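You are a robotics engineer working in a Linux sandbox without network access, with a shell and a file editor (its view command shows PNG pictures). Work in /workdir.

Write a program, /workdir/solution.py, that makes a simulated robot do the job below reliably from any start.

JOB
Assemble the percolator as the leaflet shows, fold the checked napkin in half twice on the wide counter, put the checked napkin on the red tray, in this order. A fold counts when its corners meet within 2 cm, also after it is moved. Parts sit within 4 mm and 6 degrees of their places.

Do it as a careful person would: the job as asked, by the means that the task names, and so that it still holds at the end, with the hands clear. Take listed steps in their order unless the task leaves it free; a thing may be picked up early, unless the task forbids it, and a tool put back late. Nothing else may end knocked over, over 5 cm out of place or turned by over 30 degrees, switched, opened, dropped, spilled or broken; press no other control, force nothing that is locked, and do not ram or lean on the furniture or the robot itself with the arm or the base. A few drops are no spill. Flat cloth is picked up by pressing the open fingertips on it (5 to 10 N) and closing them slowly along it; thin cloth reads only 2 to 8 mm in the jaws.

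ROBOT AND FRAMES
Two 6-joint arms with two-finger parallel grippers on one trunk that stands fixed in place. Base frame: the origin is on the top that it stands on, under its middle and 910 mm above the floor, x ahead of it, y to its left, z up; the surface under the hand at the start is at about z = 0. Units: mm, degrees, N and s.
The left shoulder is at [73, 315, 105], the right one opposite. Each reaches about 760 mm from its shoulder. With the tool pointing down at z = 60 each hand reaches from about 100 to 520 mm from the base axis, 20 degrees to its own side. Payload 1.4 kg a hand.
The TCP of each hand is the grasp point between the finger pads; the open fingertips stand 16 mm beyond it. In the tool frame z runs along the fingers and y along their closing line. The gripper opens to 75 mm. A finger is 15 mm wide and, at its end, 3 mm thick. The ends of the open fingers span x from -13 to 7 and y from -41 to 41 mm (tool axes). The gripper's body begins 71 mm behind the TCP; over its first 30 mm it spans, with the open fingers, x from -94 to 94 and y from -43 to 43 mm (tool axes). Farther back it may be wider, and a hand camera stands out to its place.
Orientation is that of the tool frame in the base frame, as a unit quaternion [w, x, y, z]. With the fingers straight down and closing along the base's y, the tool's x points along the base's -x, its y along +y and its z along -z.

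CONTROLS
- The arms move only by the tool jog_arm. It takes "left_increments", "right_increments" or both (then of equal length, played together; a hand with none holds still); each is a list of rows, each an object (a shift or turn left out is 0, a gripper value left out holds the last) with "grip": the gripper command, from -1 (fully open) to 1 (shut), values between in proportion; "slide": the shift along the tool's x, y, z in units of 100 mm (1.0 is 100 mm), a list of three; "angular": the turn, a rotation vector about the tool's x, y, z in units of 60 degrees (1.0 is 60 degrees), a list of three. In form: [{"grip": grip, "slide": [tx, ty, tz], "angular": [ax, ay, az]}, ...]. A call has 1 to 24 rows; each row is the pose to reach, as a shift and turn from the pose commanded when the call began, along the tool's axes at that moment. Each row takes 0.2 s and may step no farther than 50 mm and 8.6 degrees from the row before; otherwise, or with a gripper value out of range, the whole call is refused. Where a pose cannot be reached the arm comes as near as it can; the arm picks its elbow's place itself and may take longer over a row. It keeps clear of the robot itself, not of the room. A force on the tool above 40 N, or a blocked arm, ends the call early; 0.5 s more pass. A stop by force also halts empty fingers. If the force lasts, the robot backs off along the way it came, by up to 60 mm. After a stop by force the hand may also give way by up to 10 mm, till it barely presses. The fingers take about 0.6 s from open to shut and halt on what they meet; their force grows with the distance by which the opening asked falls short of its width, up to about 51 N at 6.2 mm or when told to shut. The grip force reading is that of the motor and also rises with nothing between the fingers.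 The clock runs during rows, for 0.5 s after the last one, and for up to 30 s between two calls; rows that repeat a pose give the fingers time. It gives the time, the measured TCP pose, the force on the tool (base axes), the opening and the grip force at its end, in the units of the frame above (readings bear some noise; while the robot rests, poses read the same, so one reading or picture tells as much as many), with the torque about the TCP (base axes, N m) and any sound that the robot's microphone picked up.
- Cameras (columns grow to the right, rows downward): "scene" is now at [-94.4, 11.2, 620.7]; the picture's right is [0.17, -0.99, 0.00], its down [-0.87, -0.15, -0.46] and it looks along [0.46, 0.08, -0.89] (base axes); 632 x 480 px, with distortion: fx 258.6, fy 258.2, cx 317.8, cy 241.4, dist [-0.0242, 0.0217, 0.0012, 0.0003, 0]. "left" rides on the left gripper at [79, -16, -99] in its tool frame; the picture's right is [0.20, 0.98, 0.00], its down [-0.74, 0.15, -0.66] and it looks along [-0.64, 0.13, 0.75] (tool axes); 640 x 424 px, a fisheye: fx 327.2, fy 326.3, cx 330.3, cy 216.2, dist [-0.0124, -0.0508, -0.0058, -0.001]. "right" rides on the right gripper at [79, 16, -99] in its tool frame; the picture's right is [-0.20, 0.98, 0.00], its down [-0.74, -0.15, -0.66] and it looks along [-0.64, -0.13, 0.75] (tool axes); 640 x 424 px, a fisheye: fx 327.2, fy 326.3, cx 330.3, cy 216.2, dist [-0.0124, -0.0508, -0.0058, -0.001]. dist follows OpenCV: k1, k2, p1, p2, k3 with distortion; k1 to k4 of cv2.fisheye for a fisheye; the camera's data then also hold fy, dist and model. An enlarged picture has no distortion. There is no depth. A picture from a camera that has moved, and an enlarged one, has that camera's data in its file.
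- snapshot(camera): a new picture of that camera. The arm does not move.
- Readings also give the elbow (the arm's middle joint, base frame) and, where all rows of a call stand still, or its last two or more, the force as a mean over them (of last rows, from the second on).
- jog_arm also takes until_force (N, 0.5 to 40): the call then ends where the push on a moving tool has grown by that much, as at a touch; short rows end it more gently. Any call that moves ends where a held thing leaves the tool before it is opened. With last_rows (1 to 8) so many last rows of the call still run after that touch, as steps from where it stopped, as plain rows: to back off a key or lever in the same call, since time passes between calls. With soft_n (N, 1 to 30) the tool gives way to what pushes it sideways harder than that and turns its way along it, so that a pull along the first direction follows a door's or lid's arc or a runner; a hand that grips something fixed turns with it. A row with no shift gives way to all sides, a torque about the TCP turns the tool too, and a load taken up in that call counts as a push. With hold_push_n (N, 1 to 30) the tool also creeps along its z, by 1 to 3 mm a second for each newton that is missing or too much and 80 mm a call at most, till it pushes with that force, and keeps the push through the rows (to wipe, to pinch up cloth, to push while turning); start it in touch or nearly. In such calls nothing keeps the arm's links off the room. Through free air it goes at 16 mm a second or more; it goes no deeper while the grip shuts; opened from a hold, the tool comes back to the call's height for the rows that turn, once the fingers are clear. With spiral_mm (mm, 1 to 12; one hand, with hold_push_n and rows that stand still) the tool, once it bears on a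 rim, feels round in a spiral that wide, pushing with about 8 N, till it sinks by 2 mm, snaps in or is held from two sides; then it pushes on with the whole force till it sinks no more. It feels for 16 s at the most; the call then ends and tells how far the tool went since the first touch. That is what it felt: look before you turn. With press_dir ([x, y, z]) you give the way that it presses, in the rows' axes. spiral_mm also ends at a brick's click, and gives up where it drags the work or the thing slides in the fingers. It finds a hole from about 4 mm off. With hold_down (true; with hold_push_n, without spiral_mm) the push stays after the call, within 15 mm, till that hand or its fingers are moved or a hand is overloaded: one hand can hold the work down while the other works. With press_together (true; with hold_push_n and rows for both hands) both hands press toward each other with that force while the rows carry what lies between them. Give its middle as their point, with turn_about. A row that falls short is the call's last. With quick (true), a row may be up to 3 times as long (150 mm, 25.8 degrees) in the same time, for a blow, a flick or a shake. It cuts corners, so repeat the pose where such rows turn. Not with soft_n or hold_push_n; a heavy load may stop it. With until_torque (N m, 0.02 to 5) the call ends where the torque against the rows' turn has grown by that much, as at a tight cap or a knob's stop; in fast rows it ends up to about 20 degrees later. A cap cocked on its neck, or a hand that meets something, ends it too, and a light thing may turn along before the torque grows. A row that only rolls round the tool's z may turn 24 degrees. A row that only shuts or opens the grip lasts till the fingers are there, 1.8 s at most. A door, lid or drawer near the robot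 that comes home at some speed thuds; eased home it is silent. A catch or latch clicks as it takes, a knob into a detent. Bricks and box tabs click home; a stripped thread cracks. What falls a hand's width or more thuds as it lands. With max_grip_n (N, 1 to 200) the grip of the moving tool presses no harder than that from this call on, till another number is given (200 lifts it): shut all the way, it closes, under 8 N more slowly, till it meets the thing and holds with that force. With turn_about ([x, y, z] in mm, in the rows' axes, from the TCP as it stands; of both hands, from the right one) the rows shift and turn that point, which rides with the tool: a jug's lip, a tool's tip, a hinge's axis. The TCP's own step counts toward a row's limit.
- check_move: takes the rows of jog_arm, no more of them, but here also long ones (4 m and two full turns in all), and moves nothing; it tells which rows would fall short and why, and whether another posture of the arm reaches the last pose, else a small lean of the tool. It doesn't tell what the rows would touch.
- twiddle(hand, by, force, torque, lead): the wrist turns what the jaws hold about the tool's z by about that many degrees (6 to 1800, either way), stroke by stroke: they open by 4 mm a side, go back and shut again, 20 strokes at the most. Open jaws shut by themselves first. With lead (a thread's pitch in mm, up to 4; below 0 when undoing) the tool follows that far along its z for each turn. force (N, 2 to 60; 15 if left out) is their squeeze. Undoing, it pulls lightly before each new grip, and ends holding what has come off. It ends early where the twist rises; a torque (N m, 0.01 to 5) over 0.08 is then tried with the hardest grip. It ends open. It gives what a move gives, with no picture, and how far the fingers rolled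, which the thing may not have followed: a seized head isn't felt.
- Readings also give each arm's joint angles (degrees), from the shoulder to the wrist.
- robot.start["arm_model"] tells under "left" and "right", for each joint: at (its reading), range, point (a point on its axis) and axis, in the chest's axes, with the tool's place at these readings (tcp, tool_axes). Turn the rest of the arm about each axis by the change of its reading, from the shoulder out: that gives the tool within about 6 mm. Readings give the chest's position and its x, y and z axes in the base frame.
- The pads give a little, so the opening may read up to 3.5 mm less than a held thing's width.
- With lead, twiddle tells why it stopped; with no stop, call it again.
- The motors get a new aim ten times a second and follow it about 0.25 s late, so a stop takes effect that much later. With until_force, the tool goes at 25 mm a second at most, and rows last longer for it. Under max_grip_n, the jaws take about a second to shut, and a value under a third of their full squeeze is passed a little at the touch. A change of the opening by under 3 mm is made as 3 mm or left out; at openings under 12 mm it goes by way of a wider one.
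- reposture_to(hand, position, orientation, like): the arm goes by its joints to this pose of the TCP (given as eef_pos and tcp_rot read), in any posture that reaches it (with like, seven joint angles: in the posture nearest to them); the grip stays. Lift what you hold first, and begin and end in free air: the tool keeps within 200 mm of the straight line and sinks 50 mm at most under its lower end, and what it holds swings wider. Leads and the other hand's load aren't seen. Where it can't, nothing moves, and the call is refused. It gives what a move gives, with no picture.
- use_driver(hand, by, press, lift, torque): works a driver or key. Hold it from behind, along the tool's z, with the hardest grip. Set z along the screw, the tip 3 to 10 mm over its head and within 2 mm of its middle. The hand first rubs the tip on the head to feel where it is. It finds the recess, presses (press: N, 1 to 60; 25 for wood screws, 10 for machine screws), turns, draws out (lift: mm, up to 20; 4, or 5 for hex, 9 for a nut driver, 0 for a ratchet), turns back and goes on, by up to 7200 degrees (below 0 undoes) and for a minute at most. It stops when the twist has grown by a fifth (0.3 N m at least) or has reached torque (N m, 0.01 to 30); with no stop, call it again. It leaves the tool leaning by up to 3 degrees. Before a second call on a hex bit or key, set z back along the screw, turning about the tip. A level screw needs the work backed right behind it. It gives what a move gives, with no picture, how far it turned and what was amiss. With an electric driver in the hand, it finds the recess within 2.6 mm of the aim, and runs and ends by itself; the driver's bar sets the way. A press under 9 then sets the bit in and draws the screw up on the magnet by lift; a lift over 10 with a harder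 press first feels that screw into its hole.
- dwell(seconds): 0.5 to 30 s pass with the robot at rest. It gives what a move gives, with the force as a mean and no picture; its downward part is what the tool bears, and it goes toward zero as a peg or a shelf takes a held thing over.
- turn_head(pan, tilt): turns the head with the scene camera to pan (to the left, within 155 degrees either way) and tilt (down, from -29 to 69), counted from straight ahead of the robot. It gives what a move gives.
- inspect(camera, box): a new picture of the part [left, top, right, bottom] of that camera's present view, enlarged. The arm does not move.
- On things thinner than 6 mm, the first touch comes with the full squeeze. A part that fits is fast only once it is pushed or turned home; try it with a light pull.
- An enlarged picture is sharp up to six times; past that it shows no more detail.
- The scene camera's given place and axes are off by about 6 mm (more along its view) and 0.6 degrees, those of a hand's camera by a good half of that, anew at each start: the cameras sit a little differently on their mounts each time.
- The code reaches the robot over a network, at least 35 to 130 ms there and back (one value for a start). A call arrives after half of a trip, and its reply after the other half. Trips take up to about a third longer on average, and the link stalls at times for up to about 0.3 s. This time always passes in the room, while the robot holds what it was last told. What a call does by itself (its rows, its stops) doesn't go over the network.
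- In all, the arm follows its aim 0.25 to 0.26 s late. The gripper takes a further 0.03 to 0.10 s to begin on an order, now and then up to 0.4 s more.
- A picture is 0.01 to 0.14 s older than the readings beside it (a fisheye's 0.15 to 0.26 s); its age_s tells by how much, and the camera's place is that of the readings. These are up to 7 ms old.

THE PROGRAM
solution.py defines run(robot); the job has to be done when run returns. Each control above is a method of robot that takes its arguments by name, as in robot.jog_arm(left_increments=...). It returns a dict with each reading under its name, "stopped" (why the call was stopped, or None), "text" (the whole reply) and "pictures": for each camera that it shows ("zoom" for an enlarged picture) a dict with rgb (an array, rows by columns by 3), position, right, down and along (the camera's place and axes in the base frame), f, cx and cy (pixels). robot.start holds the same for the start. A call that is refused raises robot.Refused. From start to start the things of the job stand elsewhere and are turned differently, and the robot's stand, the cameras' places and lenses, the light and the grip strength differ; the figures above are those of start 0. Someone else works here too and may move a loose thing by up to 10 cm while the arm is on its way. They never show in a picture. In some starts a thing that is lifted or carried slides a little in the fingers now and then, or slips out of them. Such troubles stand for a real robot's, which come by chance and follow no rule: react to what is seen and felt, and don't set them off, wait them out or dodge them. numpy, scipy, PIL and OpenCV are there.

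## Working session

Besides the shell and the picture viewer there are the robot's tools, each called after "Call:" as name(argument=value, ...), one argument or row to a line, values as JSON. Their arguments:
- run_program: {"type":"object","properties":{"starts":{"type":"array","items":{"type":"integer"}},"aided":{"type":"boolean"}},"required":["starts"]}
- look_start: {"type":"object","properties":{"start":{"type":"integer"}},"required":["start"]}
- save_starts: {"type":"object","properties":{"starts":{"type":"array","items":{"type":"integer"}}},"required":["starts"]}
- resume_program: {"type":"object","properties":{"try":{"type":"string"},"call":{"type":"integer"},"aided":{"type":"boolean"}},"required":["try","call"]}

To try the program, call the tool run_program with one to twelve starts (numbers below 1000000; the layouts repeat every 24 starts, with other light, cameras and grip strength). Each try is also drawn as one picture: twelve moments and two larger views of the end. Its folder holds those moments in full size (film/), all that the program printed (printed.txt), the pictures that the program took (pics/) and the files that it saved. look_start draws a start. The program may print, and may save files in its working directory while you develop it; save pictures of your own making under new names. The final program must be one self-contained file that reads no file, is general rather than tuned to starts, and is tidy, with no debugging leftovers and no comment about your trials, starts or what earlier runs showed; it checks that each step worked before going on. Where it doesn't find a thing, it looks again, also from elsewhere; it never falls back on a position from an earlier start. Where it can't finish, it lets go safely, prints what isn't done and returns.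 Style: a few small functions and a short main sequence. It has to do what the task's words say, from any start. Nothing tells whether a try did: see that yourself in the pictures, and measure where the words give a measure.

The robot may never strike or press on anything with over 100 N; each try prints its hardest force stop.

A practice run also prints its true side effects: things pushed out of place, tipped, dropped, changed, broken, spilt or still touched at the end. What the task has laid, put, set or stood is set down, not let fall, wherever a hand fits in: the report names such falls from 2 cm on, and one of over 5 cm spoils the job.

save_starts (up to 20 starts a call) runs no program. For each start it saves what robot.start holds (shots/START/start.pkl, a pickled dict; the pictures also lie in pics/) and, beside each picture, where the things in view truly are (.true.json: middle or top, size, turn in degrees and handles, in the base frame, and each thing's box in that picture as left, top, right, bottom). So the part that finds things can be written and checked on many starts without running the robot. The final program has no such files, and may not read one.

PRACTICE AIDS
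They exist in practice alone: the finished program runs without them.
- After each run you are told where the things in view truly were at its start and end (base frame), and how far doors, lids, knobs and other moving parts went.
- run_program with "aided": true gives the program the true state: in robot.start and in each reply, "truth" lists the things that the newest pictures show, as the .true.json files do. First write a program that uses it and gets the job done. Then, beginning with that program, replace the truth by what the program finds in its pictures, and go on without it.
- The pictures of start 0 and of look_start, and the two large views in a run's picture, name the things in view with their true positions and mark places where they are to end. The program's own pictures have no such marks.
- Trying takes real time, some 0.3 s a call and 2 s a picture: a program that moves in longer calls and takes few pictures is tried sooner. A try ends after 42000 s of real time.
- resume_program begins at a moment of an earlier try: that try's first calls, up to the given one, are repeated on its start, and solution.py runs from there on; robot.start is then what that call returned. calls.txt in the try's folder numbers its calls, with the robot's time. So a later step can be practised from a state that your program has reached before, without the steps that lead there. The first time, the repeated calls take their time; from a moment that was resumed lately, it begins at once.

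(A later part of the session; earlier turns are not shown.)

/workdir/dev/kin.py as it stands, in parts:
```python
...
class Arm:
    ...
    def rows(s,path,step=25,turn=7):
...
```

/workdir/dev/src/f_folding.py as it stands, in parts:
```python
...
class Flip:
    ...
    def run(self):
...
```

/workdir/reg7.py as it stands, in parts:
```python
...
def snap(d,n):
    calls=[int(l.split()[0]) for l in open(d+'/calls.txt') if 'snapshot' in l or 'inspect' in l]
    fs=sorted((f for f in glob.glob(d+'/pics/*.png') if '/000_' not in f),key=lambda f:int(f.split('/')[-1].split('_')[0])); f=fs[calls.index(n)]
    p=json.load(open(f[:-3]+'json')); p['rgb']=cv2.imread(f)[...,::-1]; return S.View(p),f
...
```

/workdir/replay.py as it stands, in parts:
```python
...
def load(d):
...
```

View /workdir/pics/m.png

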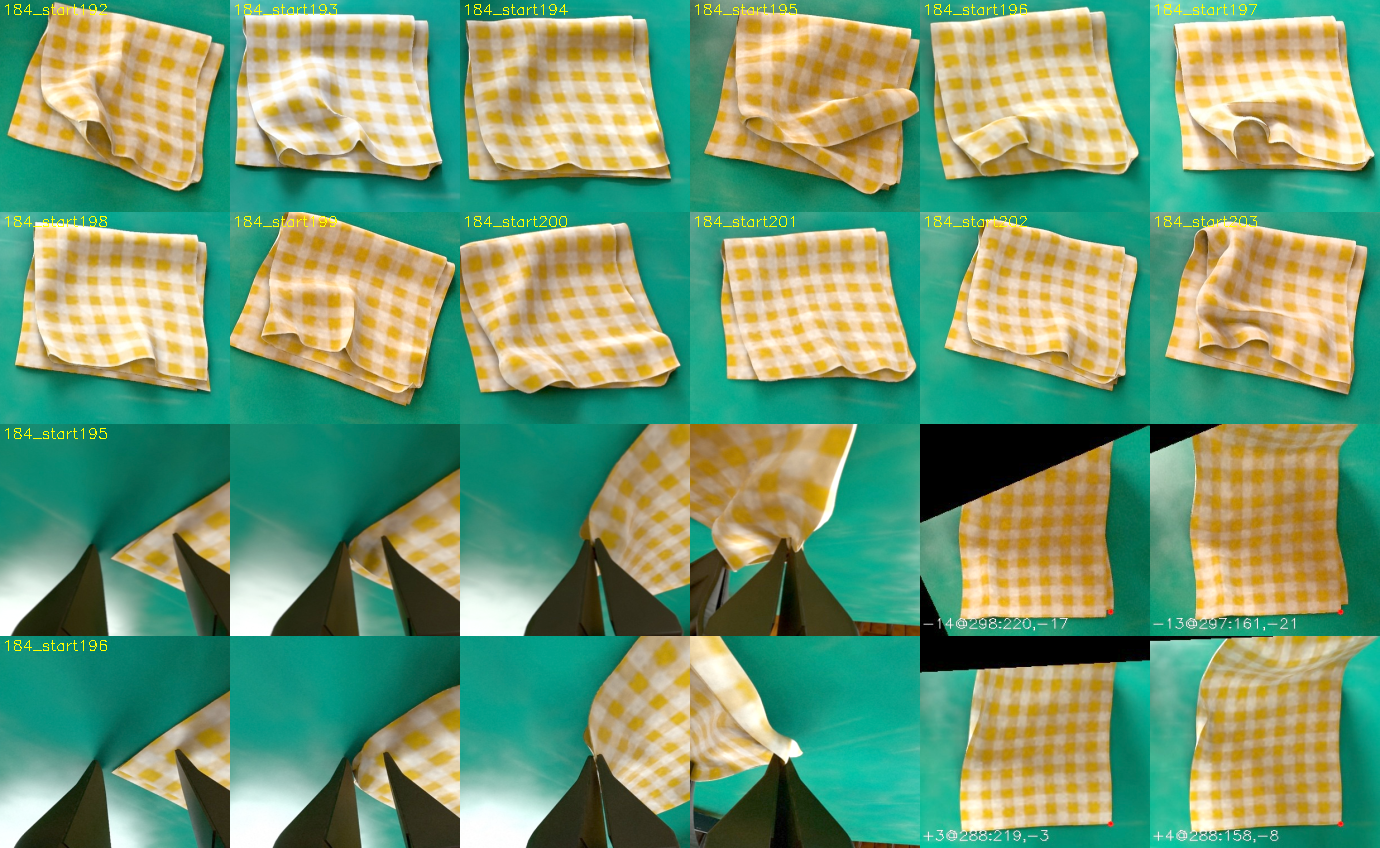

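```bash
cd /workdir && cat > fin.py <<'E'
import sys,glob,cv2,numpy as np,os,re
# fin.py "cols" size dirs : pictures of a final-build run. cols: F(before fold 2) D(corner before) H(held right) K(held left) T(top) U(turn) W(first laid) X(laid) Z(after fold) Y(end) 1..9 (after n-th move)
def g(im): return (255*(im/max(np.percentile(im,99),1)).clip(0,1)**.75).astype(np.uint8)
def crop(im):
    f=im.astype(float); m=((f[...,2]>f[...,1]*.9)&(f[...,2]<f[...,1]*1.45)&(f[...,0]<f[...,1]*.75)&(f[...,1]>60)).astype(np.uint8)
    m=cv2.morphologyEx(cv2.morphologyEx(m,cv2.MORPH_OPEN,np.ones((3,3))),cv2.MORPH_CLOSE,np.ones((25,25)))
    n,lab,st,c=cv2.connectedComponentsWithStats(m); h,w=m.shape
    if n<2: return im
    k=1+np.argmax(st[1:,4]/(1+(np.hypot(*(c[1:]-[w/2,h/2]).T)/150)**2)); x,y,a,b=st[k,:4]; r=max(a,b)*.62
    M=np.float32([[1,0,r-x-a/2],[0,1,r*12/13-y-b/2]])
    return cv2.warpAffine(im,M,(int(2*r),int(2*r*12/13)))
cols=sys.argv[1]; S=int(sys.argv[2]); rows=[]
for d in sys.argv[3:]:
    fs=sorted(glob.glob(d+'/pics/*.png')); s=''.join(os.path.basename(f).split('_')[1][0] for f in fs)
    m=list(re.finditer(r'z(r{4,})(l{4,})(z{9,})',s))
    if not m: print(d,s[-50:]); continue
    m=m[-1]; e=m.end(); ix={'F':m.start(),'D':m.start(1)+2,'H':m.end(1)-1,'K':m.end(2)-1,'T':m.end(2),'U':e-8,'W':m.end(2)+2,'X':e-7,'Z':e-2,'Y':len(fs)-1}
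    for i,k in enumerate([k for k in range(e,len(s)) if s[k]=='z']): ix[str(i+1)]=k
    ims=[]
    for c in cols:
        if c not in ix: ims.append(np.zeros((S*12//13,S,3),np.uint8)); continue
        im=cv2.imread(fs[ix[c]]); h,w=im.shape[:2]
        im={'D':lambda:im[150:390,200:460],'H':lambda:im[140:380,190:450],'K':lambda:im[140:380,210:470]}.get(c,lambda:im[h//8:h-h//8,w//6:w-w//6] if c in 'TUWX' else crop(im))()
        ims.append(cv2.resize(g(im),(S,S*12//13),interpolation=cv2.INTER_AREA))
    r=np.hstack(ims); cv2.putText(r,f'{d[14:]} r{len(m[1])-3} l{len(m[2])-3} z{len(m[3])-9}',(2,14),0,.5,(0,255,255),2); rows.append(r)
n=max(1,1950//rows[0].shape[1]); rows+=[rows[0]*0]*(-len(rows)%n)
cv2.imwrite('pics/m.png',np.vstack([np.hstack(rows[i:i+n]) for i in range(0,len(rows),n)]))
E
python3 fin.py HTWXZ123456Y 320 runs/185_start277 && python3 - <<'E'
import cv2,numpy as np
im=cv2.imread('/workdir/pics/m.png'); w=im.shape[1]//2
cv2.imwrite('/workdir/pics/m1.png',np.vstack([im[:,:w],im[:,w:]]))
E
python3 fin.py FHTXZY 320 runs/185_start278 runs/185_start281 runs/185_start283
```

```text
(no output)
```

View /workdir/pics/m1.png

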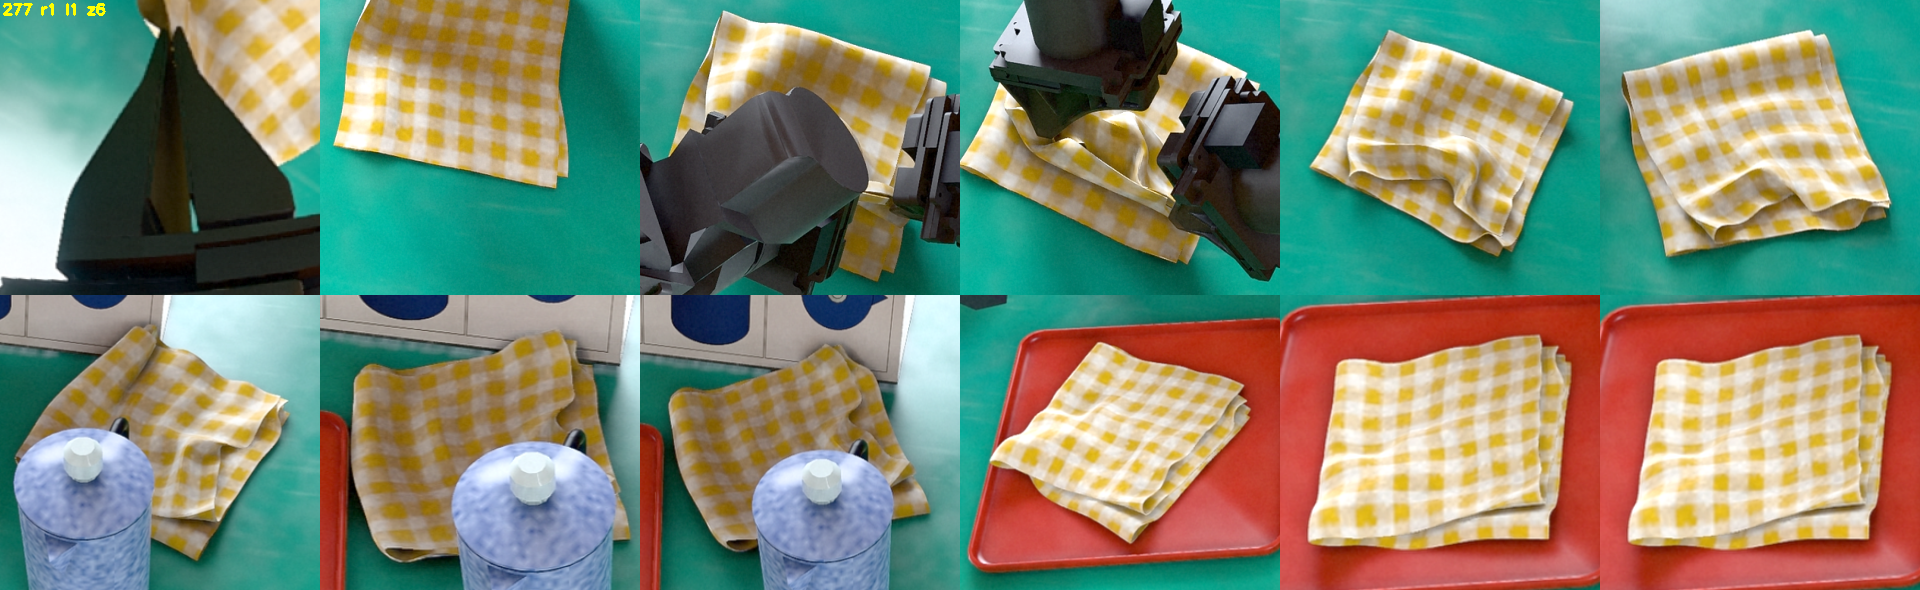

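View /workdir/pics/m.png

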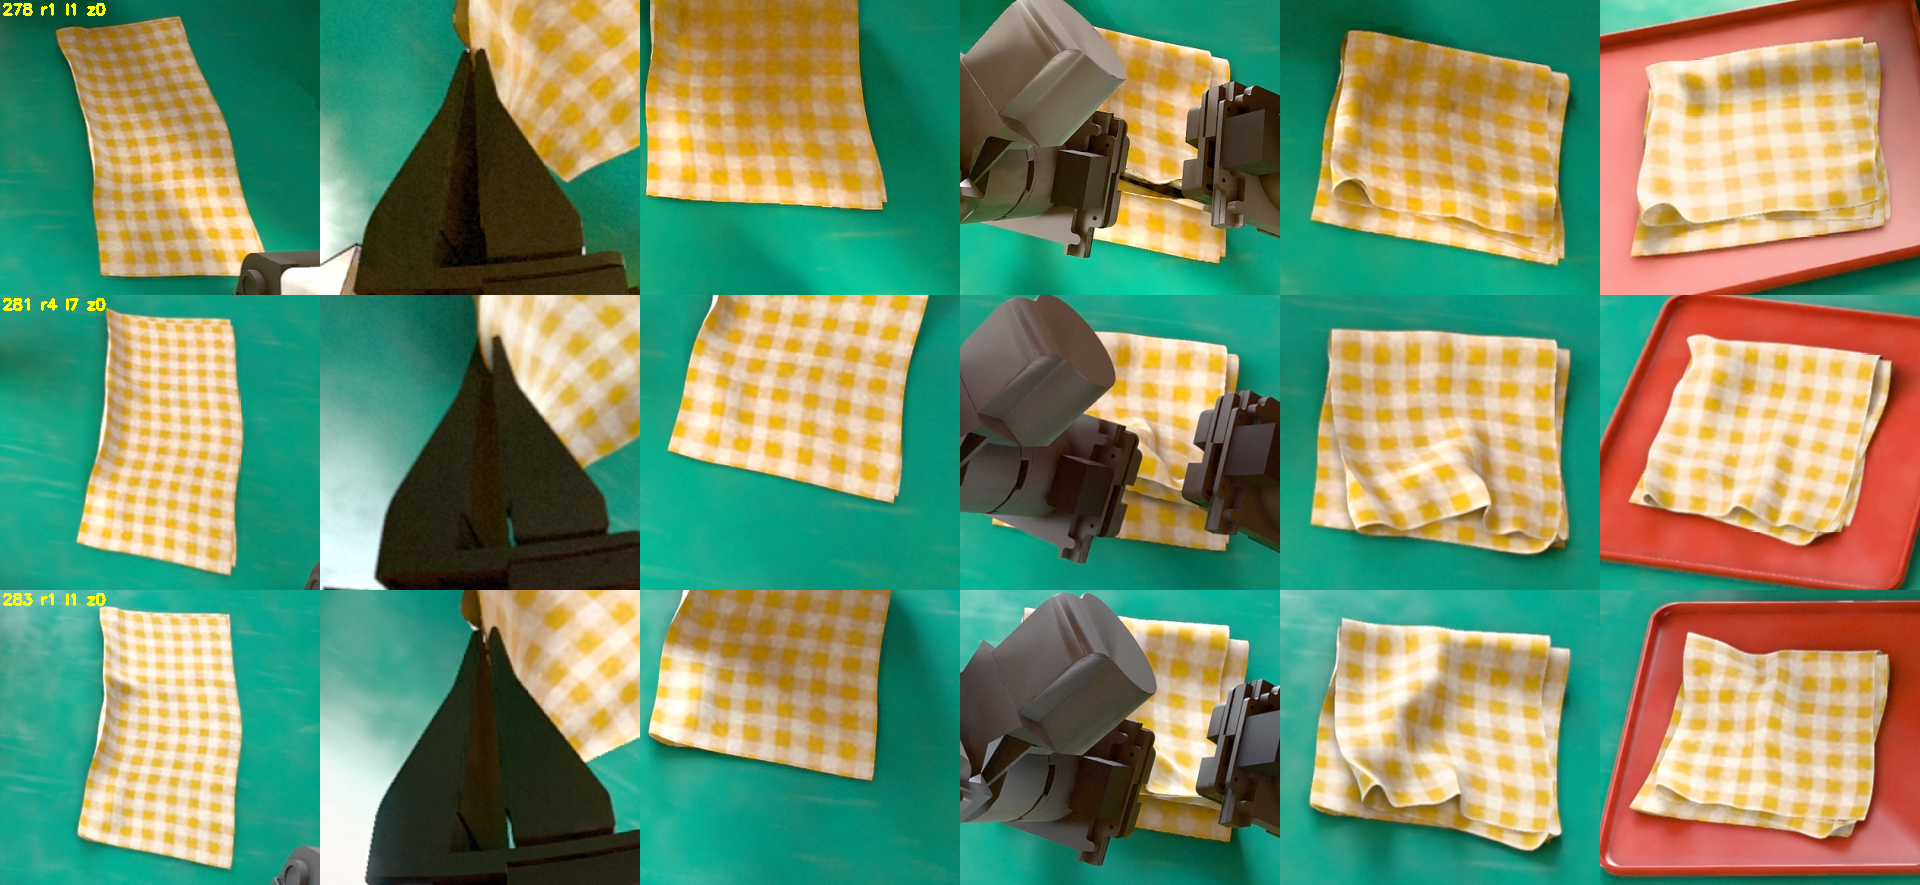

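```bash
cd /workdir && cat dev/src/e_cloth_vision.py; grep -n "crossing" dev/src/*.py; head -c 900 layouts.txt 2>/dev/null || head -c 900 dev/layouts.txt
```

```text
# ---------------------------------------------------------------- seeing the napkin

Layers = namedtuple('Layers', 'grid shown cloth counter checks')


def disk(radius):
    return cv2.getStructuringElement(cv2.MORPH_ELLIPSE, (2 * round(radius) + 1,) * 2)


def layers(view, grid):
    """On a level grid: where anything shows, the checked cloth and the green counter, and the checks' contrast."""
    res = grid[1, 0, 0] - grid[0, 0, 0]
    image = view.top_down(grid)
    seen = np.isfinite(image).all(-1)
    r, g, b = np.moveaxis(np.nan_to_num(image) + 4, -1, 0)
    glare, yellow = np.clip((g - 120) / 80, 0, 1), (g - b) / (g + b)
    counter = (r < (0.75 + 0.2 * glare) * g) & (b < 1.1 * g) & seen
    dots = (yellow > 0.2 - 0.09 * glare ** 2) & (r > 0.9 * g) & (r < 1.8 * g) & (g > 50) & seen
    level = blur(g * dots, 20 / res) / (blur(dots, 20 / res) + 1e-6)
    cloth = (cv2.dilate(dots.astype(np.uint8), disk(12 / res)) > 0) & ~counter & (g > 0.7 * level) & (b < 1.2 * g)
    share = blur(cloth, 12 / res) + 1e-6
    checks = (yellow - blur(yellow * cloth, 12 / res) / share) * cloth
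    return Layers(grid, seen, cloth, counter, checks / np.sqrt(blur(checks ** 2, 12 / res) / share + 1e-3))


COUNTER = plane((60, -540), (660, 100), 1, 2)


def overview(rig, grid):
    """The layers as the scene camera shows them, with the hands out of its way."""
    rig.park()
    view = rig.scene(grid[[0, -1], 0, 0], grid[0, [0, -1], 1])
    cv2.imwrite(f's{rig.robot.n:03d}_look.jpg', cv2.resize(view.rgb[..., ::-1].astype(np.uint8), (632, 480)))  # dbg
    return layers(view, grid)


def calibrate(arm, reference, sigma=0.5):
    """Match the hand camera's picture of the napkin to the scene camera's, and learn the arm's errors from it."""
    view, move = arm.look(), np.zeros(6)
    start, H = view.pose, arm.sensitivity(view.eye)
    prior = np.linalg.inv(H @ (arm.cov + DRIFT) @ H.T + np.diag([1, 1, 1, .005, .005, .005]) ** 2)
    for scale in np.repeat((7, 4, 2, 1), 5):
        seen, rays = layers(view, reference.grid), reference.grid - view.eye
        known, both = (seen.cloth | seen.counter) & (reference.cloth | reference.counter), seen.cloth & reference.cloth
        terms = [(3 * seen.cloth, 3 * reference.cloth, known), (seen.checks, reference.checks, both)]
        A, b = prior.copy(), -prior @ move
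        for mine, theirs, mask in terms[:2 if scale <= 2 else 1]:
            mine, theirs = (blur(image * mask, scale) / (blur(mask, scale) + 1e-3) for image in (mine, theirs))
            (gx, gy), error, d = np.array(np.gradient((mine + theirs) / 2, 2))[:, mask], (mine - theirs)[mask], rays[mask]
            slope = np.c_[gx, gy, -(gx * d[:, 0] + gy * d[:, 1]) / d[:, 2]]
            J = np.c_[slope, np.cross(d, slope)]
            weighted = J.T * 0.5 / scale ** 2 / ((norm(d) / 200) ** 2 + 0.5) / (1 + (error / 0.7) ** 2)
            A, b = A + weighted @ J, b + weighted @ error
        move = move + np.linalg.solve(A, b)
        view.pose = nudge(start, move)
    match = np.corrcoef(seen.checks[both], reference.checks[both])[0, 1] if both.sum() > 200 else 0
    fits = match > 0 and match + 2 * np.mean((seen.cloth == reference.cloth)[known]) > 2.05
    if not fits or match < .6: say('cal', arm.side[0], (move * [1, 1, 1, 57, 57, 57]).round(), match, np.mean((seen.cloth == reference.cloth)[known]))  # dbg
    if fits:
        arm.learn(start[:3, 3], move, np.array([1, 1, 1, .01, .01, .01]) * sigma)
    return fits


def warm_up(rig):
    """Learn the left arm's errors from two looks at the napkin."""
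    arm = rig.left
    for hand in rig.arms:
        rig.rise(hand, 200)
    reference = overview(rig, COUNTER)
    poses = [tips_at(p, arm.bearing(p) + roll, 10) for p, roll in (([300, -60, 0], 15), ([330, -20, 0], -15))]
    rig.go({arm: arm.swing(arm.raised(poses[0], 260))}, width=75)
    for T in poses:
        rig.go({arm: arm.raised(T, 170)})
        if not arm.mount.any():
            arm.find_mount()
        calibrate(arm, reference)
    rig.rise(arm, 250)


def silhouette(seen, share=1.0):
    """The points on the rim of the largest piece of cloth, and of those that have at least that share of its area."""
    mask = cv2.morphologyEx(seen.cloth.astype(np.uint8), cv2.MORPH_OPEN, disk(1))
    rims = cv2.findContours(mask, cv2.RETR_EXTERNAL, cv2.CHAIN_APPROX_NONE)[0]
    largest = max(map(cv2.contourArea, rims), default=0)
    if largest < 800:
        raise Trouble('the napkin is not in sight')
    rim = np.vstack([rim for rim in rims if cv2.contourArea(rim) >= share * largest])
    return seen.grid[rim[:, 0, 1], rim[:, 0, 0]] * FLAT


def outermost(rim, way):
    """The corner of the rim that points that way."""
    reach = rim @ way
    return rim[reach > reach.max() - 2].mean(0) + 2 * way


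def stands_free(seen, corner, way):
    """Whether the counter shows beyond the corner, so that it is not where something hides the cloth."""
    near = norm(seen.grid - corner - way * 4) < 10
    return np.mean(seen.counter[near]) > 0.5 and np.mean((seen.counter | seen.cloth)[near]) > 0.85


def corners_of(seen, rim):
    """The near left, near right, far right and far left corner of an oblong rim; a hidden one follows from the others."""
    box = cv2.boxPoints(cv2.minAreaRect(rim[:, :2].astype(np.float32)))
    ways = [towards((heading(box[1] - box[0]) + 45) % 90 + angle) for angle in (90, 180, 270, 0)]
    corners = np.array([outermost(rim, way) for way in ways])
    missing = [corners[i - 1] + corners[i - 3] - corners[i - 2] - corners[i] for i in range(4)]
    gains = [0 if stands_free(seen, corner, way) else rest @ way for corner, rest, way in zip(corners, missing, ways)]
    if max(gains) > 3:
        corners[np.argmax(gains)] += missing[np.argmax(gains)]
    return corners


def corner_seen(arm, near, way, within):
    """Where the hand's camera shows the corner that is expected near that place, and at its height."""
    seen = layers(arm.look(), plane(near - 70, near + 70, near[2] + 1, 0.5))
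    corner = outermost(silhouette(seen, 0.1), way) + UP * near[2]
    if norm(corner - near) > within or np.mean((seen.shown & ~seen.cloth)[norm(seen.grid - corner - way * 4) < 8]) < 0.5:
        raise Trouble('the napkin is not where it was seen')
    return corner


MAST = np.array([40.0, 0.0, 0.0])


def obstacles(rig):
    """Posts (place, radius, top) that stand for the pot, its knob, handle and spout, the mast, the microwave and its handle."""
    pot, view = find_pot(rig, LID)
    ways = circle([0, 0, 0], 1, 72)
    ring = view.top_down(np.array([pot + r * ways + UP * z for r, z in ((55, 100), (65, 100), (75, 95), (75, 80))])) + 4
    black = (ring.max(-1) < 0.6 * np.nanmedian(ring.max(-1))) & (ring[..., 0] > 0.5 * ring[..., 1])
    handle = ways[np.argmax(black.mean(0) + 0.2 * ways @ unit(pot - view.eye))]
    grid = plane((200, -700), (600, -350), 0, 2)
    red, green, _ = np.moveaxis(np.nan_to_num(rig.scene((200, 600), (-700, -350)).top_down(grid)), -1, 0)
    level = np.log(blur(np.maximum(green - red, 0), 1) + 8)
    front = grid[0, 3 + np.clip(level[:, 6:] - level[:, :-6], 0, 1).mean(0).argmax(), 1]
    return [(pot, 44, 118), (pot, 10, 150), (pot + 65 * handle, 15, 110), (pot - 50 * handle, 10, 118),
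            (MAST, 30, 600), (np.array([330, front - 5000, 0]), 5000, 300), (np.array([295, front - 20, 0]), 70, 300)]


dev/src/a_geometry.py:103:def crossing(rays):
--- 0 [209.0, 517.0, 112.1] [398.6, -296.5, 118.4] [9.7, 62.4] [0.0, -0.1, 105.1]
    percolator [365.0, 108.0, 58.0] [139.0, 84.0, 115.0] 176.0 
    pump stem [224.0, 380.0, 56.0] [74.0, 74.0, 104.0] 122.0 
    coil spring [305.0, 354.0, 12.0] [15.0, 15.0, 16.0] 122.0 
    coffee strainer [285.0, 269.0, 22.0] [58.0, 57.0, 36.0] 122.0 
    spreader disc [397.0, 338.0, 10.0] [60.0, 60.0, 12.0] 122.0 
    percolator lid [326.0, 440.0, 24.0] [86.0, 86.0, 39.0] 122.0 
    checked napkin [422.0, -206.0, 0.0] None None [[238.0, -36.0, 1.0], [255.0, -379.0, 1.0], [597.0, -368.0, 1.0], [579.0, -26.0, 1.0]]
    red tray [307.0, 360.0, 6.0] [260.0, 260.0, 12.0] 122.0 
    microwave door [481.0, -493.0, 144.0] None None 
    orange t-shirt [195.0, 794.0, 2.0] None None 
--- 1 [397.2, 296.3, 112.7] [398.7, -296.0, 118.5] [3.4, 64.1] [0.0, -0.1, 104.9]
    percolator [271.0, 50.0, 58.0] [139.0, 84.0,
```

View /workdir/runs/185_start277/film.png

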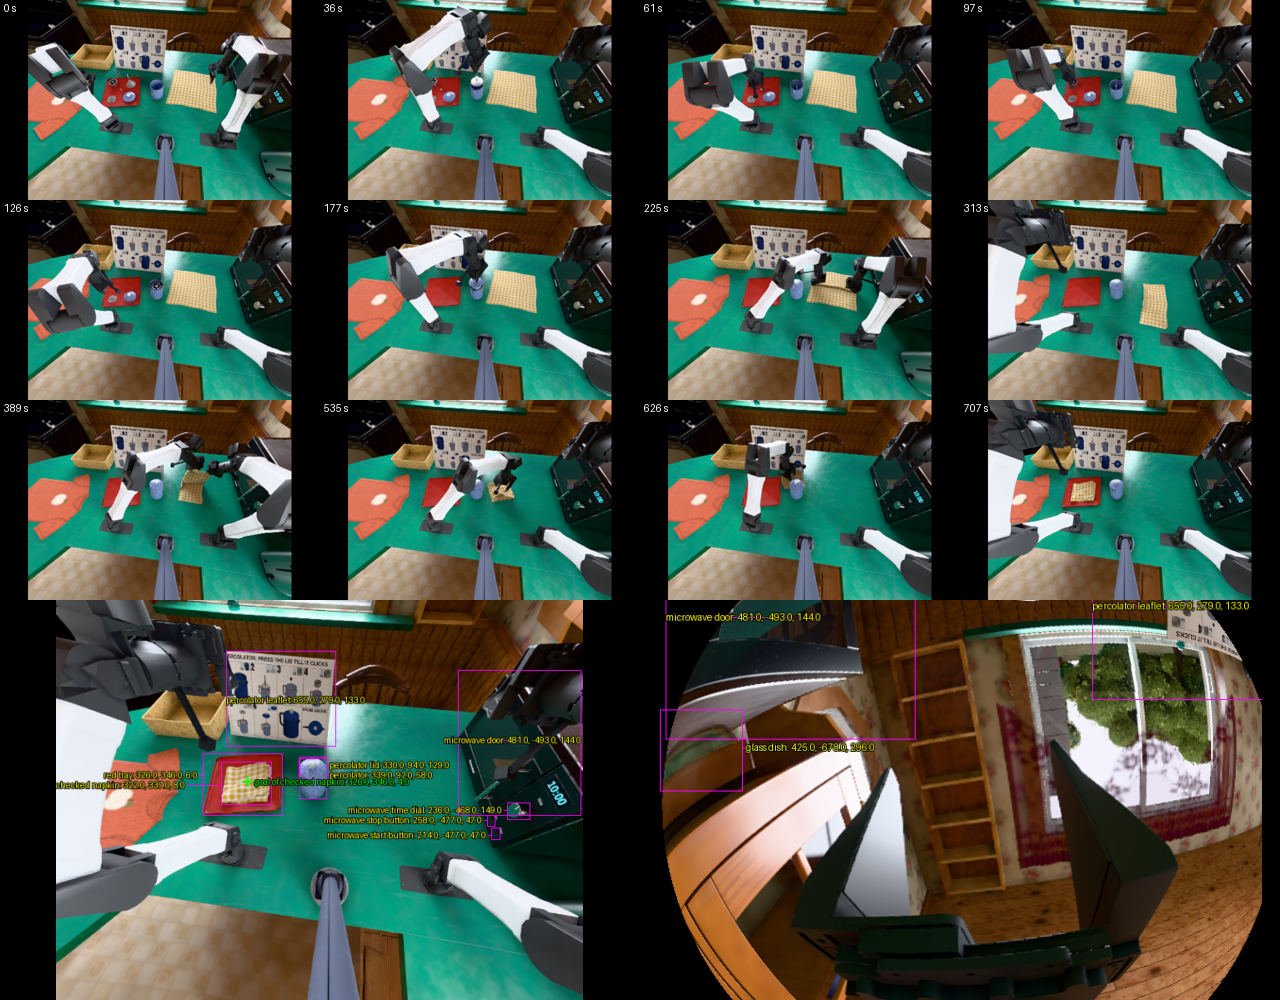

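```bash
cd /workdir && ls dev | tr '\n' ' '; echo; ls shots | wc -l; grep -c leaflet layouts.txt; python3 - <<'E'
import json,glob
for s in range(24):
    for f in glob.glob(f'/workdir/shots/{s}/pics/*scene*.true.json'):
        d=json.load(open(f)); d=d if isinstance(d,list) else d.get('things',d)
        for t in d:
            if 'leaflet' in t.get('name',''): print(s,{k:v for k,v in t.items() if k not in('name','box')})
E
```

```text
__pycache__ asm.py base.py build.py cal.pkl cal0.pkl cal1.pkl cal2.pkl cal4.pkl cal_0.pkl cal_1.pkl cal_101.pkl cal_113.pkl cal_113_down.pkl cal_12.pkl cal_125.pkl cal_14.pkl cal_144.pkl cal_145.pkl cal_146.pkl cal_147.pkl cal_148.pkl cal_149.pkl cal_150.pkl cal_151.pkl cal_152.pkl cal_153.pkl cal_154.pkl cal_155.pkl cal_156.pkl cal_157.pkl cal_158.pkl cal_159.pkl cal_16.pkl cal_160.pkl cal_161.pkl cal_162.pkl cal_163.pkl cal_164.pkl cal_165.pkl cal_166.pkl cal_167.pkl cal_168.pkl cal_169.pkl cal_16_pre2.pkl cal_17.pkl cal_170.pkl cal_171.pkl cal_172.pkl cal_173.pkl cal_174.pkl cal_175.pkl cal_176.pkl cal_177.pkl cal_178.pkl cal_179.pkl cal_180.pkl cal_181.pkl cal_182.pkl cal_183.pkl cal_184.pkl cal_185.pkl cal_186.pkl cal_187.pkl cal_188.pkl cal_189.pkl cal_19.pkl cal_190.pkl cal_191.pkl cal_192.pkl cal_193.pkl cal_194.pkl cal_195.pkl cal_196.pkl cal_197.pkl cal_198.pkl cal_199.pkl cal_2.pkl cal_20.pkl cal_200.pkl cal_201.pkl cal_202.pkl cal_203.pkl cal_204.pkl cal_205.pkl cal_206.pkl cal_207.pkl cal_208.pkl cal_209.pkl cal_210.pkl cal_211.pkl cal_212.pkl cal_213.pkl cal_214.pkl cal_215.pkl cal_216.pkl cal_217.pkl cal_218.pkl cal_219.pkl cal_220.pkl cal_221.pkl cal_222.pkl cal_223.pkl cal_224.pkl cal_225.pkl cal_226.pkl cal_227.pkl cal_228.pkl cal_229.pkl cal_23.pkl cal_230.pkl cal_231.pkl cal_232.pkl cal_233.pkl cal_234.pkl cal_235.pkl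 cal_236.pkl cal_237.pkl cal_238.pkl cal_239.pkl cal_240.pkl cal_241.pkl cal_242.pkl cal_244.pkl cal_246.pkl cal_249.pkl cal_250.pkl cal_264.pkl cal_265.pkl cal_266.pkl cal_267.pkl cal_268.pkl cal_269.pkl cal_270.pkl cal_271.pkl cal_272.pkl cal_273.pkl cal_274.pkl cal_275.pkl cal_28.pkl cal_29.pkl cal_3.pkl cal_4.pkl cal_41.pkl cal_42.pkl cal_51.pkl cal_53.pkl cal_7.pkl cal_75.pkl cal_77.pkl cal_7_pre2.pkl cal_8.pkl cal_89.pkl cal_9.pkl cal_90.pkl cal_99.pkl calls.py cam.py dims.py down_1.pkl down_113.pkl down_14.pkl down_144.pkl down_145.pkl down_146.pkl down_147.pkl down_148.pkl down_149.pkl down_150.pkl down_151.pkl down_152.pkl down_153.pkl down_154.pkl down_155.pkl down_156.pkl down_157.pkl down_158.pkl down_159.pkl down_160.pkl down_161.pkl down_162.pkl down_163.pkl down_164.pkl down_165.pkl down_166.pkl down_167.pkl down_168.pkl down_169.pkl down_170.pkl down_171.pkl down_172.pkl down_173.pkl down_174.pkl down_175.pkl down_176.pkl down_177.pkl down_178.pkl down_179.pkl down_180.pkl down_181.pkl down_182.pkl down_183.pkl down_184.pkl down_185.pkl down_186.pkl down_187.pkl down_188.pkl down_189.pkl down_190.pkl down_191.pkl down_192.pkl down_193.pkl down_194.pkl down_195.pkl down_196.pkl down_197.pkl down_198.pkl down_199.pkl down_20.pkl down_200.pkl down_201.pkl down_202.pkl down_203.pkl down_204.pkl down_205.pkl down_206.pkl down_207.pkl down_208.pkl down_209.pkl down_210.pkl down_211.pkl down_212.pkl down_213.pkl down_214.pkl down_215.pkl down_216.pkl down_217.pkl down_218.pkl down_219.pkl down_220.pkl down_221.pkl down_222.pkl down_223.pkl down_224.pkl down_225.pkl down_226.pkl down_227.pkl down_228.pkl down_229.pkl down_230.pkl down_231.pkl down_232.pkl down_233.pkl down_234.pkl down_235.pkl down_236.pkl down_237.pkl down_238.pkl down_239.pkl down_240.pkl down_241.pkl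 down_242.pkl down_244.pkl down_246.pkl down_249.pkl down_250.pkl down_264.pkl down_265.pkl down_266.pkl down_267.pkl down_268.pkl down_269.pkl down_270.pkl down_271.pkl down_272.pkl down_273.pkl down_274.pkl down_275.pkl down_7.pkl ed.py errs.py f_hem.py final_172.py final_185.py fing.py handview.py held_1.pkl held_113.pkl held_14.pkl held_144.pkl held_145.pkl held_146.pkl held_147.pkl held_148.pkl held_149.pkl held_150.pkl held_151.pkl held_152.pkl held_153.pkl held_154.pkl held_155.pkl held_156.pkl held_157.pkl held_158.pkl held_159.pkl held_160.pkl held_161.pkl held_162.pkl held_163.pkl held_164.pkl held_165.pkl held_166.pkl held_167.pkl held_168.pkl held_169.pkl held_170.pkl held_171.pkl held_172.pkl held_173.pkl held_174.pkl held_175.pkl held_176.pkl held_177.pkl held_178.pkl held_179.pkl held_180.pkl held_181.pkl held_182.pkl held_183.pkl held_184.pkl held_185.pkl held_186.pkl held_187.pkl held_188.pkl held_189.pkl held_190.pkl held_191.pkl held_192.pkl held_193.pkl held_194.pkl held_195.pkl held_196.pkl held_197.pkl held_198.pkl held_199.pkl held_2.pkl held_20.pkl held_200.pkl held_201.pkl held_202.pkl held_203.pkl held_204.pkl held_205.pkl held_206.pkl held_207.pkl held_208.pkl held_209.pkl held_210.pkl held_211.pkl held_212.pkl held_213.pkl held_214.pkl held_215.pkl held_216.pkl held_217.pkl held_218.pkl held_219.pkl held_220.pkl held_221.pkl held_222.pkl held_223.pkl held_224.pkl held_225.pkl held_226.pkl held_227.pkl held_228.pkl held_229.pkl held_23.pkl held_230.pkl held_231.pkl held_232.pkl held_233.pkl held_234.pkl held_235.pkl held_236.pkl held_237.pkl held_238.pkl held_239.pkl held_240.pkl held_241.pkl held_242.pkl held_244.pkl held_246.pkl held_249.pkl held_250.pkl held_264.pkl held_265.pkl held_266.pkl held_267.pkl held_268.pkl held_269.pkl held_270.pkl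 held_271.pkl held_272.pkl held_273.pkl held_274.pkl held_275.pkl held_7.pkl held_8.pkl kin.py lanes.py layouts.py lib.py m_asm.py m_c1.py m_c2.py m_f1.py m_f2.py m_k1.py m_k10.py m_k11.py m_k12.py m_k13.py m_k14.py m_k15.py m_k16.py m_k17.py m_k18.py m_k19.py m_k2.py m_k20.py m_k21.py m_k22.py m_k23.py m_k24.py m_k25.py m_k26.py m_k28.py m_k29.py m_k3.py m_k30.py m_k31.py m_k32.py m_k33.py m_k34.py m_k35.py m_k36.py m_k37.py m_k38.py m_k39.py m_k4.py m_k40.py m_k41.py m_k42.py m_k43.py m_k5.py m_k6.py m_k7.py m_k8.py m_k9.py m_lib.py m_p1.py m_t.py off.py ov.py par.txt parts.py play.py pnp.pkl pnp.py pnp2.pkl pnp2.py reg.pkl reg.py rig.py rings.py rooms.py sim src src_ctx12a src_ctx13a src_ctx14a src_ctx15a src_ctx16a src_ctx17a src_ctx18a src_ctx18b src_ctx19a src_ctx20a src_ctx20b src_ctx21a src_ctx22a src_ctx23a src_ctx24a src_ctx25a src_ctx26a src_ctx27a src_ctx28a src_ctx29a src_ctx30a src_ctx5 src_ctx7a src_ctx8a src_ctx8b src_ctx9a st t1.py t10.py t11.py t12.py t2.py t3.py t4.py t5.py t6.py t7.py t8.py t9.py tune.py tune2.py up_113.pkl variant.py 
27
15
1 {'centre': [699.0, 154.0, 133.0], 'size': [420.0, 193.0, 265.0], 'yaw': -96.0, 'tilt': 0, 'foot_top_z': [0.0, 265.0]}
2 {'centre': [741.0, 104.0, 133.0], 'size': [420.0, 193.0, 265.0], 'yaw': -89.0, 'tilt': 0, 'foot_top_z': [0.0, 265.0]}
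7 {'centre': [659.0, 262.0, 133.0], 'size': [420.0, 193.0, 265.0], 'yaw': -88.0, 'tilt': 0, 'foot_top_z': [0.0, 265.0]}
8 {'centre': [671.0, 124.0, 133.0], 'size': [420.0, 193.0, 265.0], 'yaw': -88.0, 'tilt': 0, 'foot_top_z': [0.0, 265.0]}
11 {'centre': [710.0, 234.0, 133.0], 'size': [420.0, 193.0, 265.0], 'yaw': -89.0, 'tilt': 0, 'foot_top_z': [0.0, 265.0]}
12 {'centre': [723.0, 89.0, 133.0], 'size': [420.0, 193.0, 265.0], 'yaw': -81.0, 'tilt': 0, 'foot_top_z': [0.0, 265.0]}
14 {'centre': [737.0, -13.0, 133.0], 'size': [420.0, 193.0, 265.0], 'yaw': -90.0, 'tilt': 0, 'foot_top_z': [0.0, 265.0]}
16 {'centre': [646.0, 113.0, 133.0], 'size': [420.0, 193.0, 265.0], 'yaw': -83.0, 'tilt': 0, 'foot_top_z': [0.0, 265.0]}
17 {'centre': [708.0, 161.0, 133.0], 'size': [420.0, 193.0, 265.0], 'yaw': -84.0, 'tilt': 0, 'foot_top_z': [0.0, 265.0]}
18 {'centre': [680.0, 210.0, 133.0], 'size': [420.0, 193.0, 265.0], 'yaw': -99.0, 'tilt': 0, 'foot_top_z': [0.0, 265.0]}
19 {'centre': [654.0, 266.0, 133.0], 'size': [420.0, 193.0, 265.0], 'yaw': -99.0, 'tilt': 0, 'foot_top_z': [0.0, 265.0]}
20 {'centre': [692.0, 249.0, 133.0], 'size': [420.0, 193.0, 265.0], 'yaw': -83.0, 'tilt': 0, 'foot_top_z': [0.0, 265.0]}
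21 {'centre': [683.0, 84.0, 133.0], 'size': [420.0, 193.0, 265.0], 'yaw': -89.0, 'tilt': 0, 'foot_top_z': [0.0, 265.0]}
23 {'centre': [717.0, 97.0, 133.0], 'size': [420.0, 193.0, 265.0], 'yaw': -101.0, 'tilt': 0, 'foot_top_z': [0.0, 265.0]}
```

```bash
cd /workdir && cat dev/lanes.py; cat replay.py | head -40; sed -n 95,112p dev/src/a_geometry.py
```

```text
import sys,json,glob,pickle; sys.path.insert(0,'/workdir')
import solution as S
from solution import *
from multiprocessing import Pool
def layout(s):
    d=json.load(open(glob.glob(f'/workdir/shots/{s}/**/*scene*.true.json',recursive=True)[0])); d=d if isinstance(d,list) else d.get('things',d)
    g=lambda n:[t for t in d if t['name']==n and 'centre' in t][0]
    t=g('percolator'); pot=at_height(t['centre'],0)+9.5*towards(t['yaw']); h=-towards(t['yaw']); tr=g('red tray'); front=g('microwave door')['centre'][1]+10
    posts=[(pot,44,118),(pot,10,150),(pot+65*h,15,110),(pot-50*h,10,118),(MAST,30,600),(np.array([330,front-5000,0]),5000,300),(np.array([295,front-20,0]),70,300)]
    return posts,rigid(about_z(tr['yaw']),at_height(tr['centre'],0)),d
class R: pass
def rig_of(s):
    r=R(); r.start=pickle.load(open(f'/workdir/shots/{s}/start.pkl','rb')); return Rig(r)
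def one(s):
    posts,tray,_=layout(s); rig=rig_of(s); N=Napkin(rig); N.posts=posts; B=N.barriers
    path=plan_lane(np.array([270.,-150,8]),tray,B,rig.left.base); e=path[-1]
    tow=np.array([towed(e,tray[:3,3],f) for f in np.linspace(0,1,20)]); way=towards(e[2]+45); g=e*FLAT+way*110
    hand=max(rig.left.clearance(tips_at(g,e[2]+45+a,l),posts)[0] for a in (-90,90) for l in (0,-15,15,-30,30))
    return f'{s} pot {posts[0][0][:2].round()} tray {tray[:2,3].round()} end {e.round()} slide {oblong_room(path,(90,90),B).min():.0f} tow {oblong_room(tow,(90,90),B).min():.0f} turn {tow[-1,2]-e[2]:.0f} r {norm(g-rig.left.base):.0f} off {off_tray(tray,e*FLAT+way*138):.0f} hand {hand:.0f}'.replace('.','')
if __name__=='__main__':
    with Pool(4) as p: print('\n'.join(p.map(one,range(24))))
"""Offline views of a dev run's flip: R=load('runs/176_start174') -> rig, view(name)"""
import pickle,json,glob,os,re,cv2,numpy as np,types
S=types.ModuleType('S'); exec(open('/workdir/solution.py').read(),S.__dict__); S.say=lambda *a:None
def load(d):
    n=int(d.split('start')[-1]); _,start=pickle.load(open(f'dev/cal_{n}.pkl','rb'))
    L=open(d+'/out.txt').read().split('\n'); call=int([l for l in L if l.startswith('down')][-1].split('#')[-1])
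    calls=[l.split() for l in open(d+'/calls.txt') if l[0].isdigit()]; t=float([c for c in calls if int(c[0])==call][0][1])
    f=min(glob.glob(f'dev/st/{n}_*.pkl'),key=lambda f:abs(float(f[:-4].split('_')[-1])-t)); cal,more=pickle.load(open(f,'rb'))
    rig=S.Rig(types.SimpleNamespace(start=start))
    for a,c in zip(rig.arms,cal): a.offsets,a.bias,a.mount,a.cov=c
    pics=sorted(p[:-5] for p in glob.glob(d+'/pics/*.json')); shots=[int(c[0]) for c in calls if c[3] in('snapshot','inspect')]
    pics=dict(zip(shots[::-1],pics[::-1]))
    def view(k):
        p=pics[k]; pic=json.load(open(p+'.json')); pic['rgb']=cv2.imread(p+'.png')[...,::-1]; v=S.View(pic)
        arm=rig.right if p.endswith('right') else rig.left if p.endswith('left') else None
        if arm:
            arm.read=v.pose@S.inv(arm.camera); arm.q=arm.invert(arm.read,arm.solve(arm.read)[0])[0]; arm.width=2.5
            v.pose=arm.pose@S.shift(arm.camera,arm.mount)
            for s in(-1,1): v.hide(S.apply(arm.pose,(S.FINGER+[0,1.2,0])*[1,s,1]))
        return v
    return rig,view,[s for s in shots if s<=call],more[1],L


def line(A, B, step):
    d = gap(A, B)
    n = int(norm(d[:3]) / step) + 1
    return [nudge(A, d * (i + 1) / n) for i in range(n)]


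def crossing(rays):
    """The point nearest to the rays, each given by two points."""
    across = [np.eye(3) - np.outer(unit(b - a), unit(b - a)) for a, b in rays]
    return np.linalg.solve(sum(across), sum(P @ a for P, (a, _) in zip(across, rays)))


def circle(centre, radius, n=24):
    a = np.linspace(0, 2 * np.pi, n, endpoint=False)
    return np.asarray(centre, float) + radius * np.c_[np.cos(a), np.sin(a), 0 * a]
```

```bash
cd /workdir && cp -r dev/src dev/src_ctx31a && sed -n '/def scene/,/^    def [a-r,t-z]/p' dev/src/b_robot.py | head -40; sed -n '/^def find_tray/,/^def [a-e,g-z]/p' dev/src/c_parts.py | head -50; ls runs/180_start264 | head -20 | tr '\n' ' '; cat runs/185_start277/pics/$(ls runs/185_start277/pics | grep zoom.json | tail -1)
```

```text
    def scene(self, xs, ys, zs=(0,)):
        """An enlarged picture of the scene camera that holds this region."""
        return View(self.robot.inspect(camera='scene', box=self.lens.box(lattice(xs, ys, zs)))['pictures']['zoom'])


def downward(*arms):
    """The way down in the tools' axes."""
    return unit(-sum(arm.pose[2, :3] for arm in arms)).tolist()


def jog_row(T, width):
    row = {'slide': (T[:3, 3] / 100).tolist(), 'angular': (np.degrees(turn_of(T[:3, :3])) / 60).tolist()}
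    if width is not None:
        row['grip'] = float(1 - 2 * width / 75)
    return row


def find_tray(view):
    """The pose of the red tray's middle."""
    grid = plane((50, 0), (700, 680), 8, 4)
    red, green, _ = np.moveaxis(view.top_down(grid) + 4, -1, 0)
    redness, best = np.nan_to_num(np.clip(3 * (red - green) / (red + green), -1, 1)), []
    for yaw in range(0, 90, 3):
        reach = np.abs(plane((-212, -212), (213, 213), 0, 4) @ about_z(yaw)).max(-1) - TRAY_HALF
        inside, outside = (reach < 0) & (reach > -30), (reach > 0) & (reach < 20)
        scores = cv2.filter2D(redness, -1, inside / inside.sum() - outside / outside.sum(), borderType=cv2.BORDER_CONSTANT)
        best.append((scores.max(), yaw, scores.argmax()))
    score, yaw, index = max(best)
    if score < 0.7:
        raise Trouble('the red tray is not in sight')
    return rigid(about_z(yaw), at_height(grid.reshape(-1, 3)[index], TRAY_FLOOR))


def off_tray(tray, points):
asm.txt calls.txt f001_pot.jpg f002_pump.jpg f003_pump.jpg f004_pump.jpg f005_pump.jpg f006_pot.jpg f007_pump.jpg f008_pot.jpg f009_pump.jpg f010_pot.jpg f011_pump.jpg f012_pot.jpg f013_pump.jpg f014_pot.jpg f015_pot.jpg f016_tip.jpg f017_spri.jpg f018_spri.jpg {"position": [-90.0, 9.8, 624.6], "right": [0.1393, -0.9902, 0.0], "down": [-0.8496, -0.1195, -0.5137], "along": [0.5087, 0.0716, -0.8579], "f": 934.4, "cx": 695.3, "cy": 291.2, "age_s": 0.026}
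```

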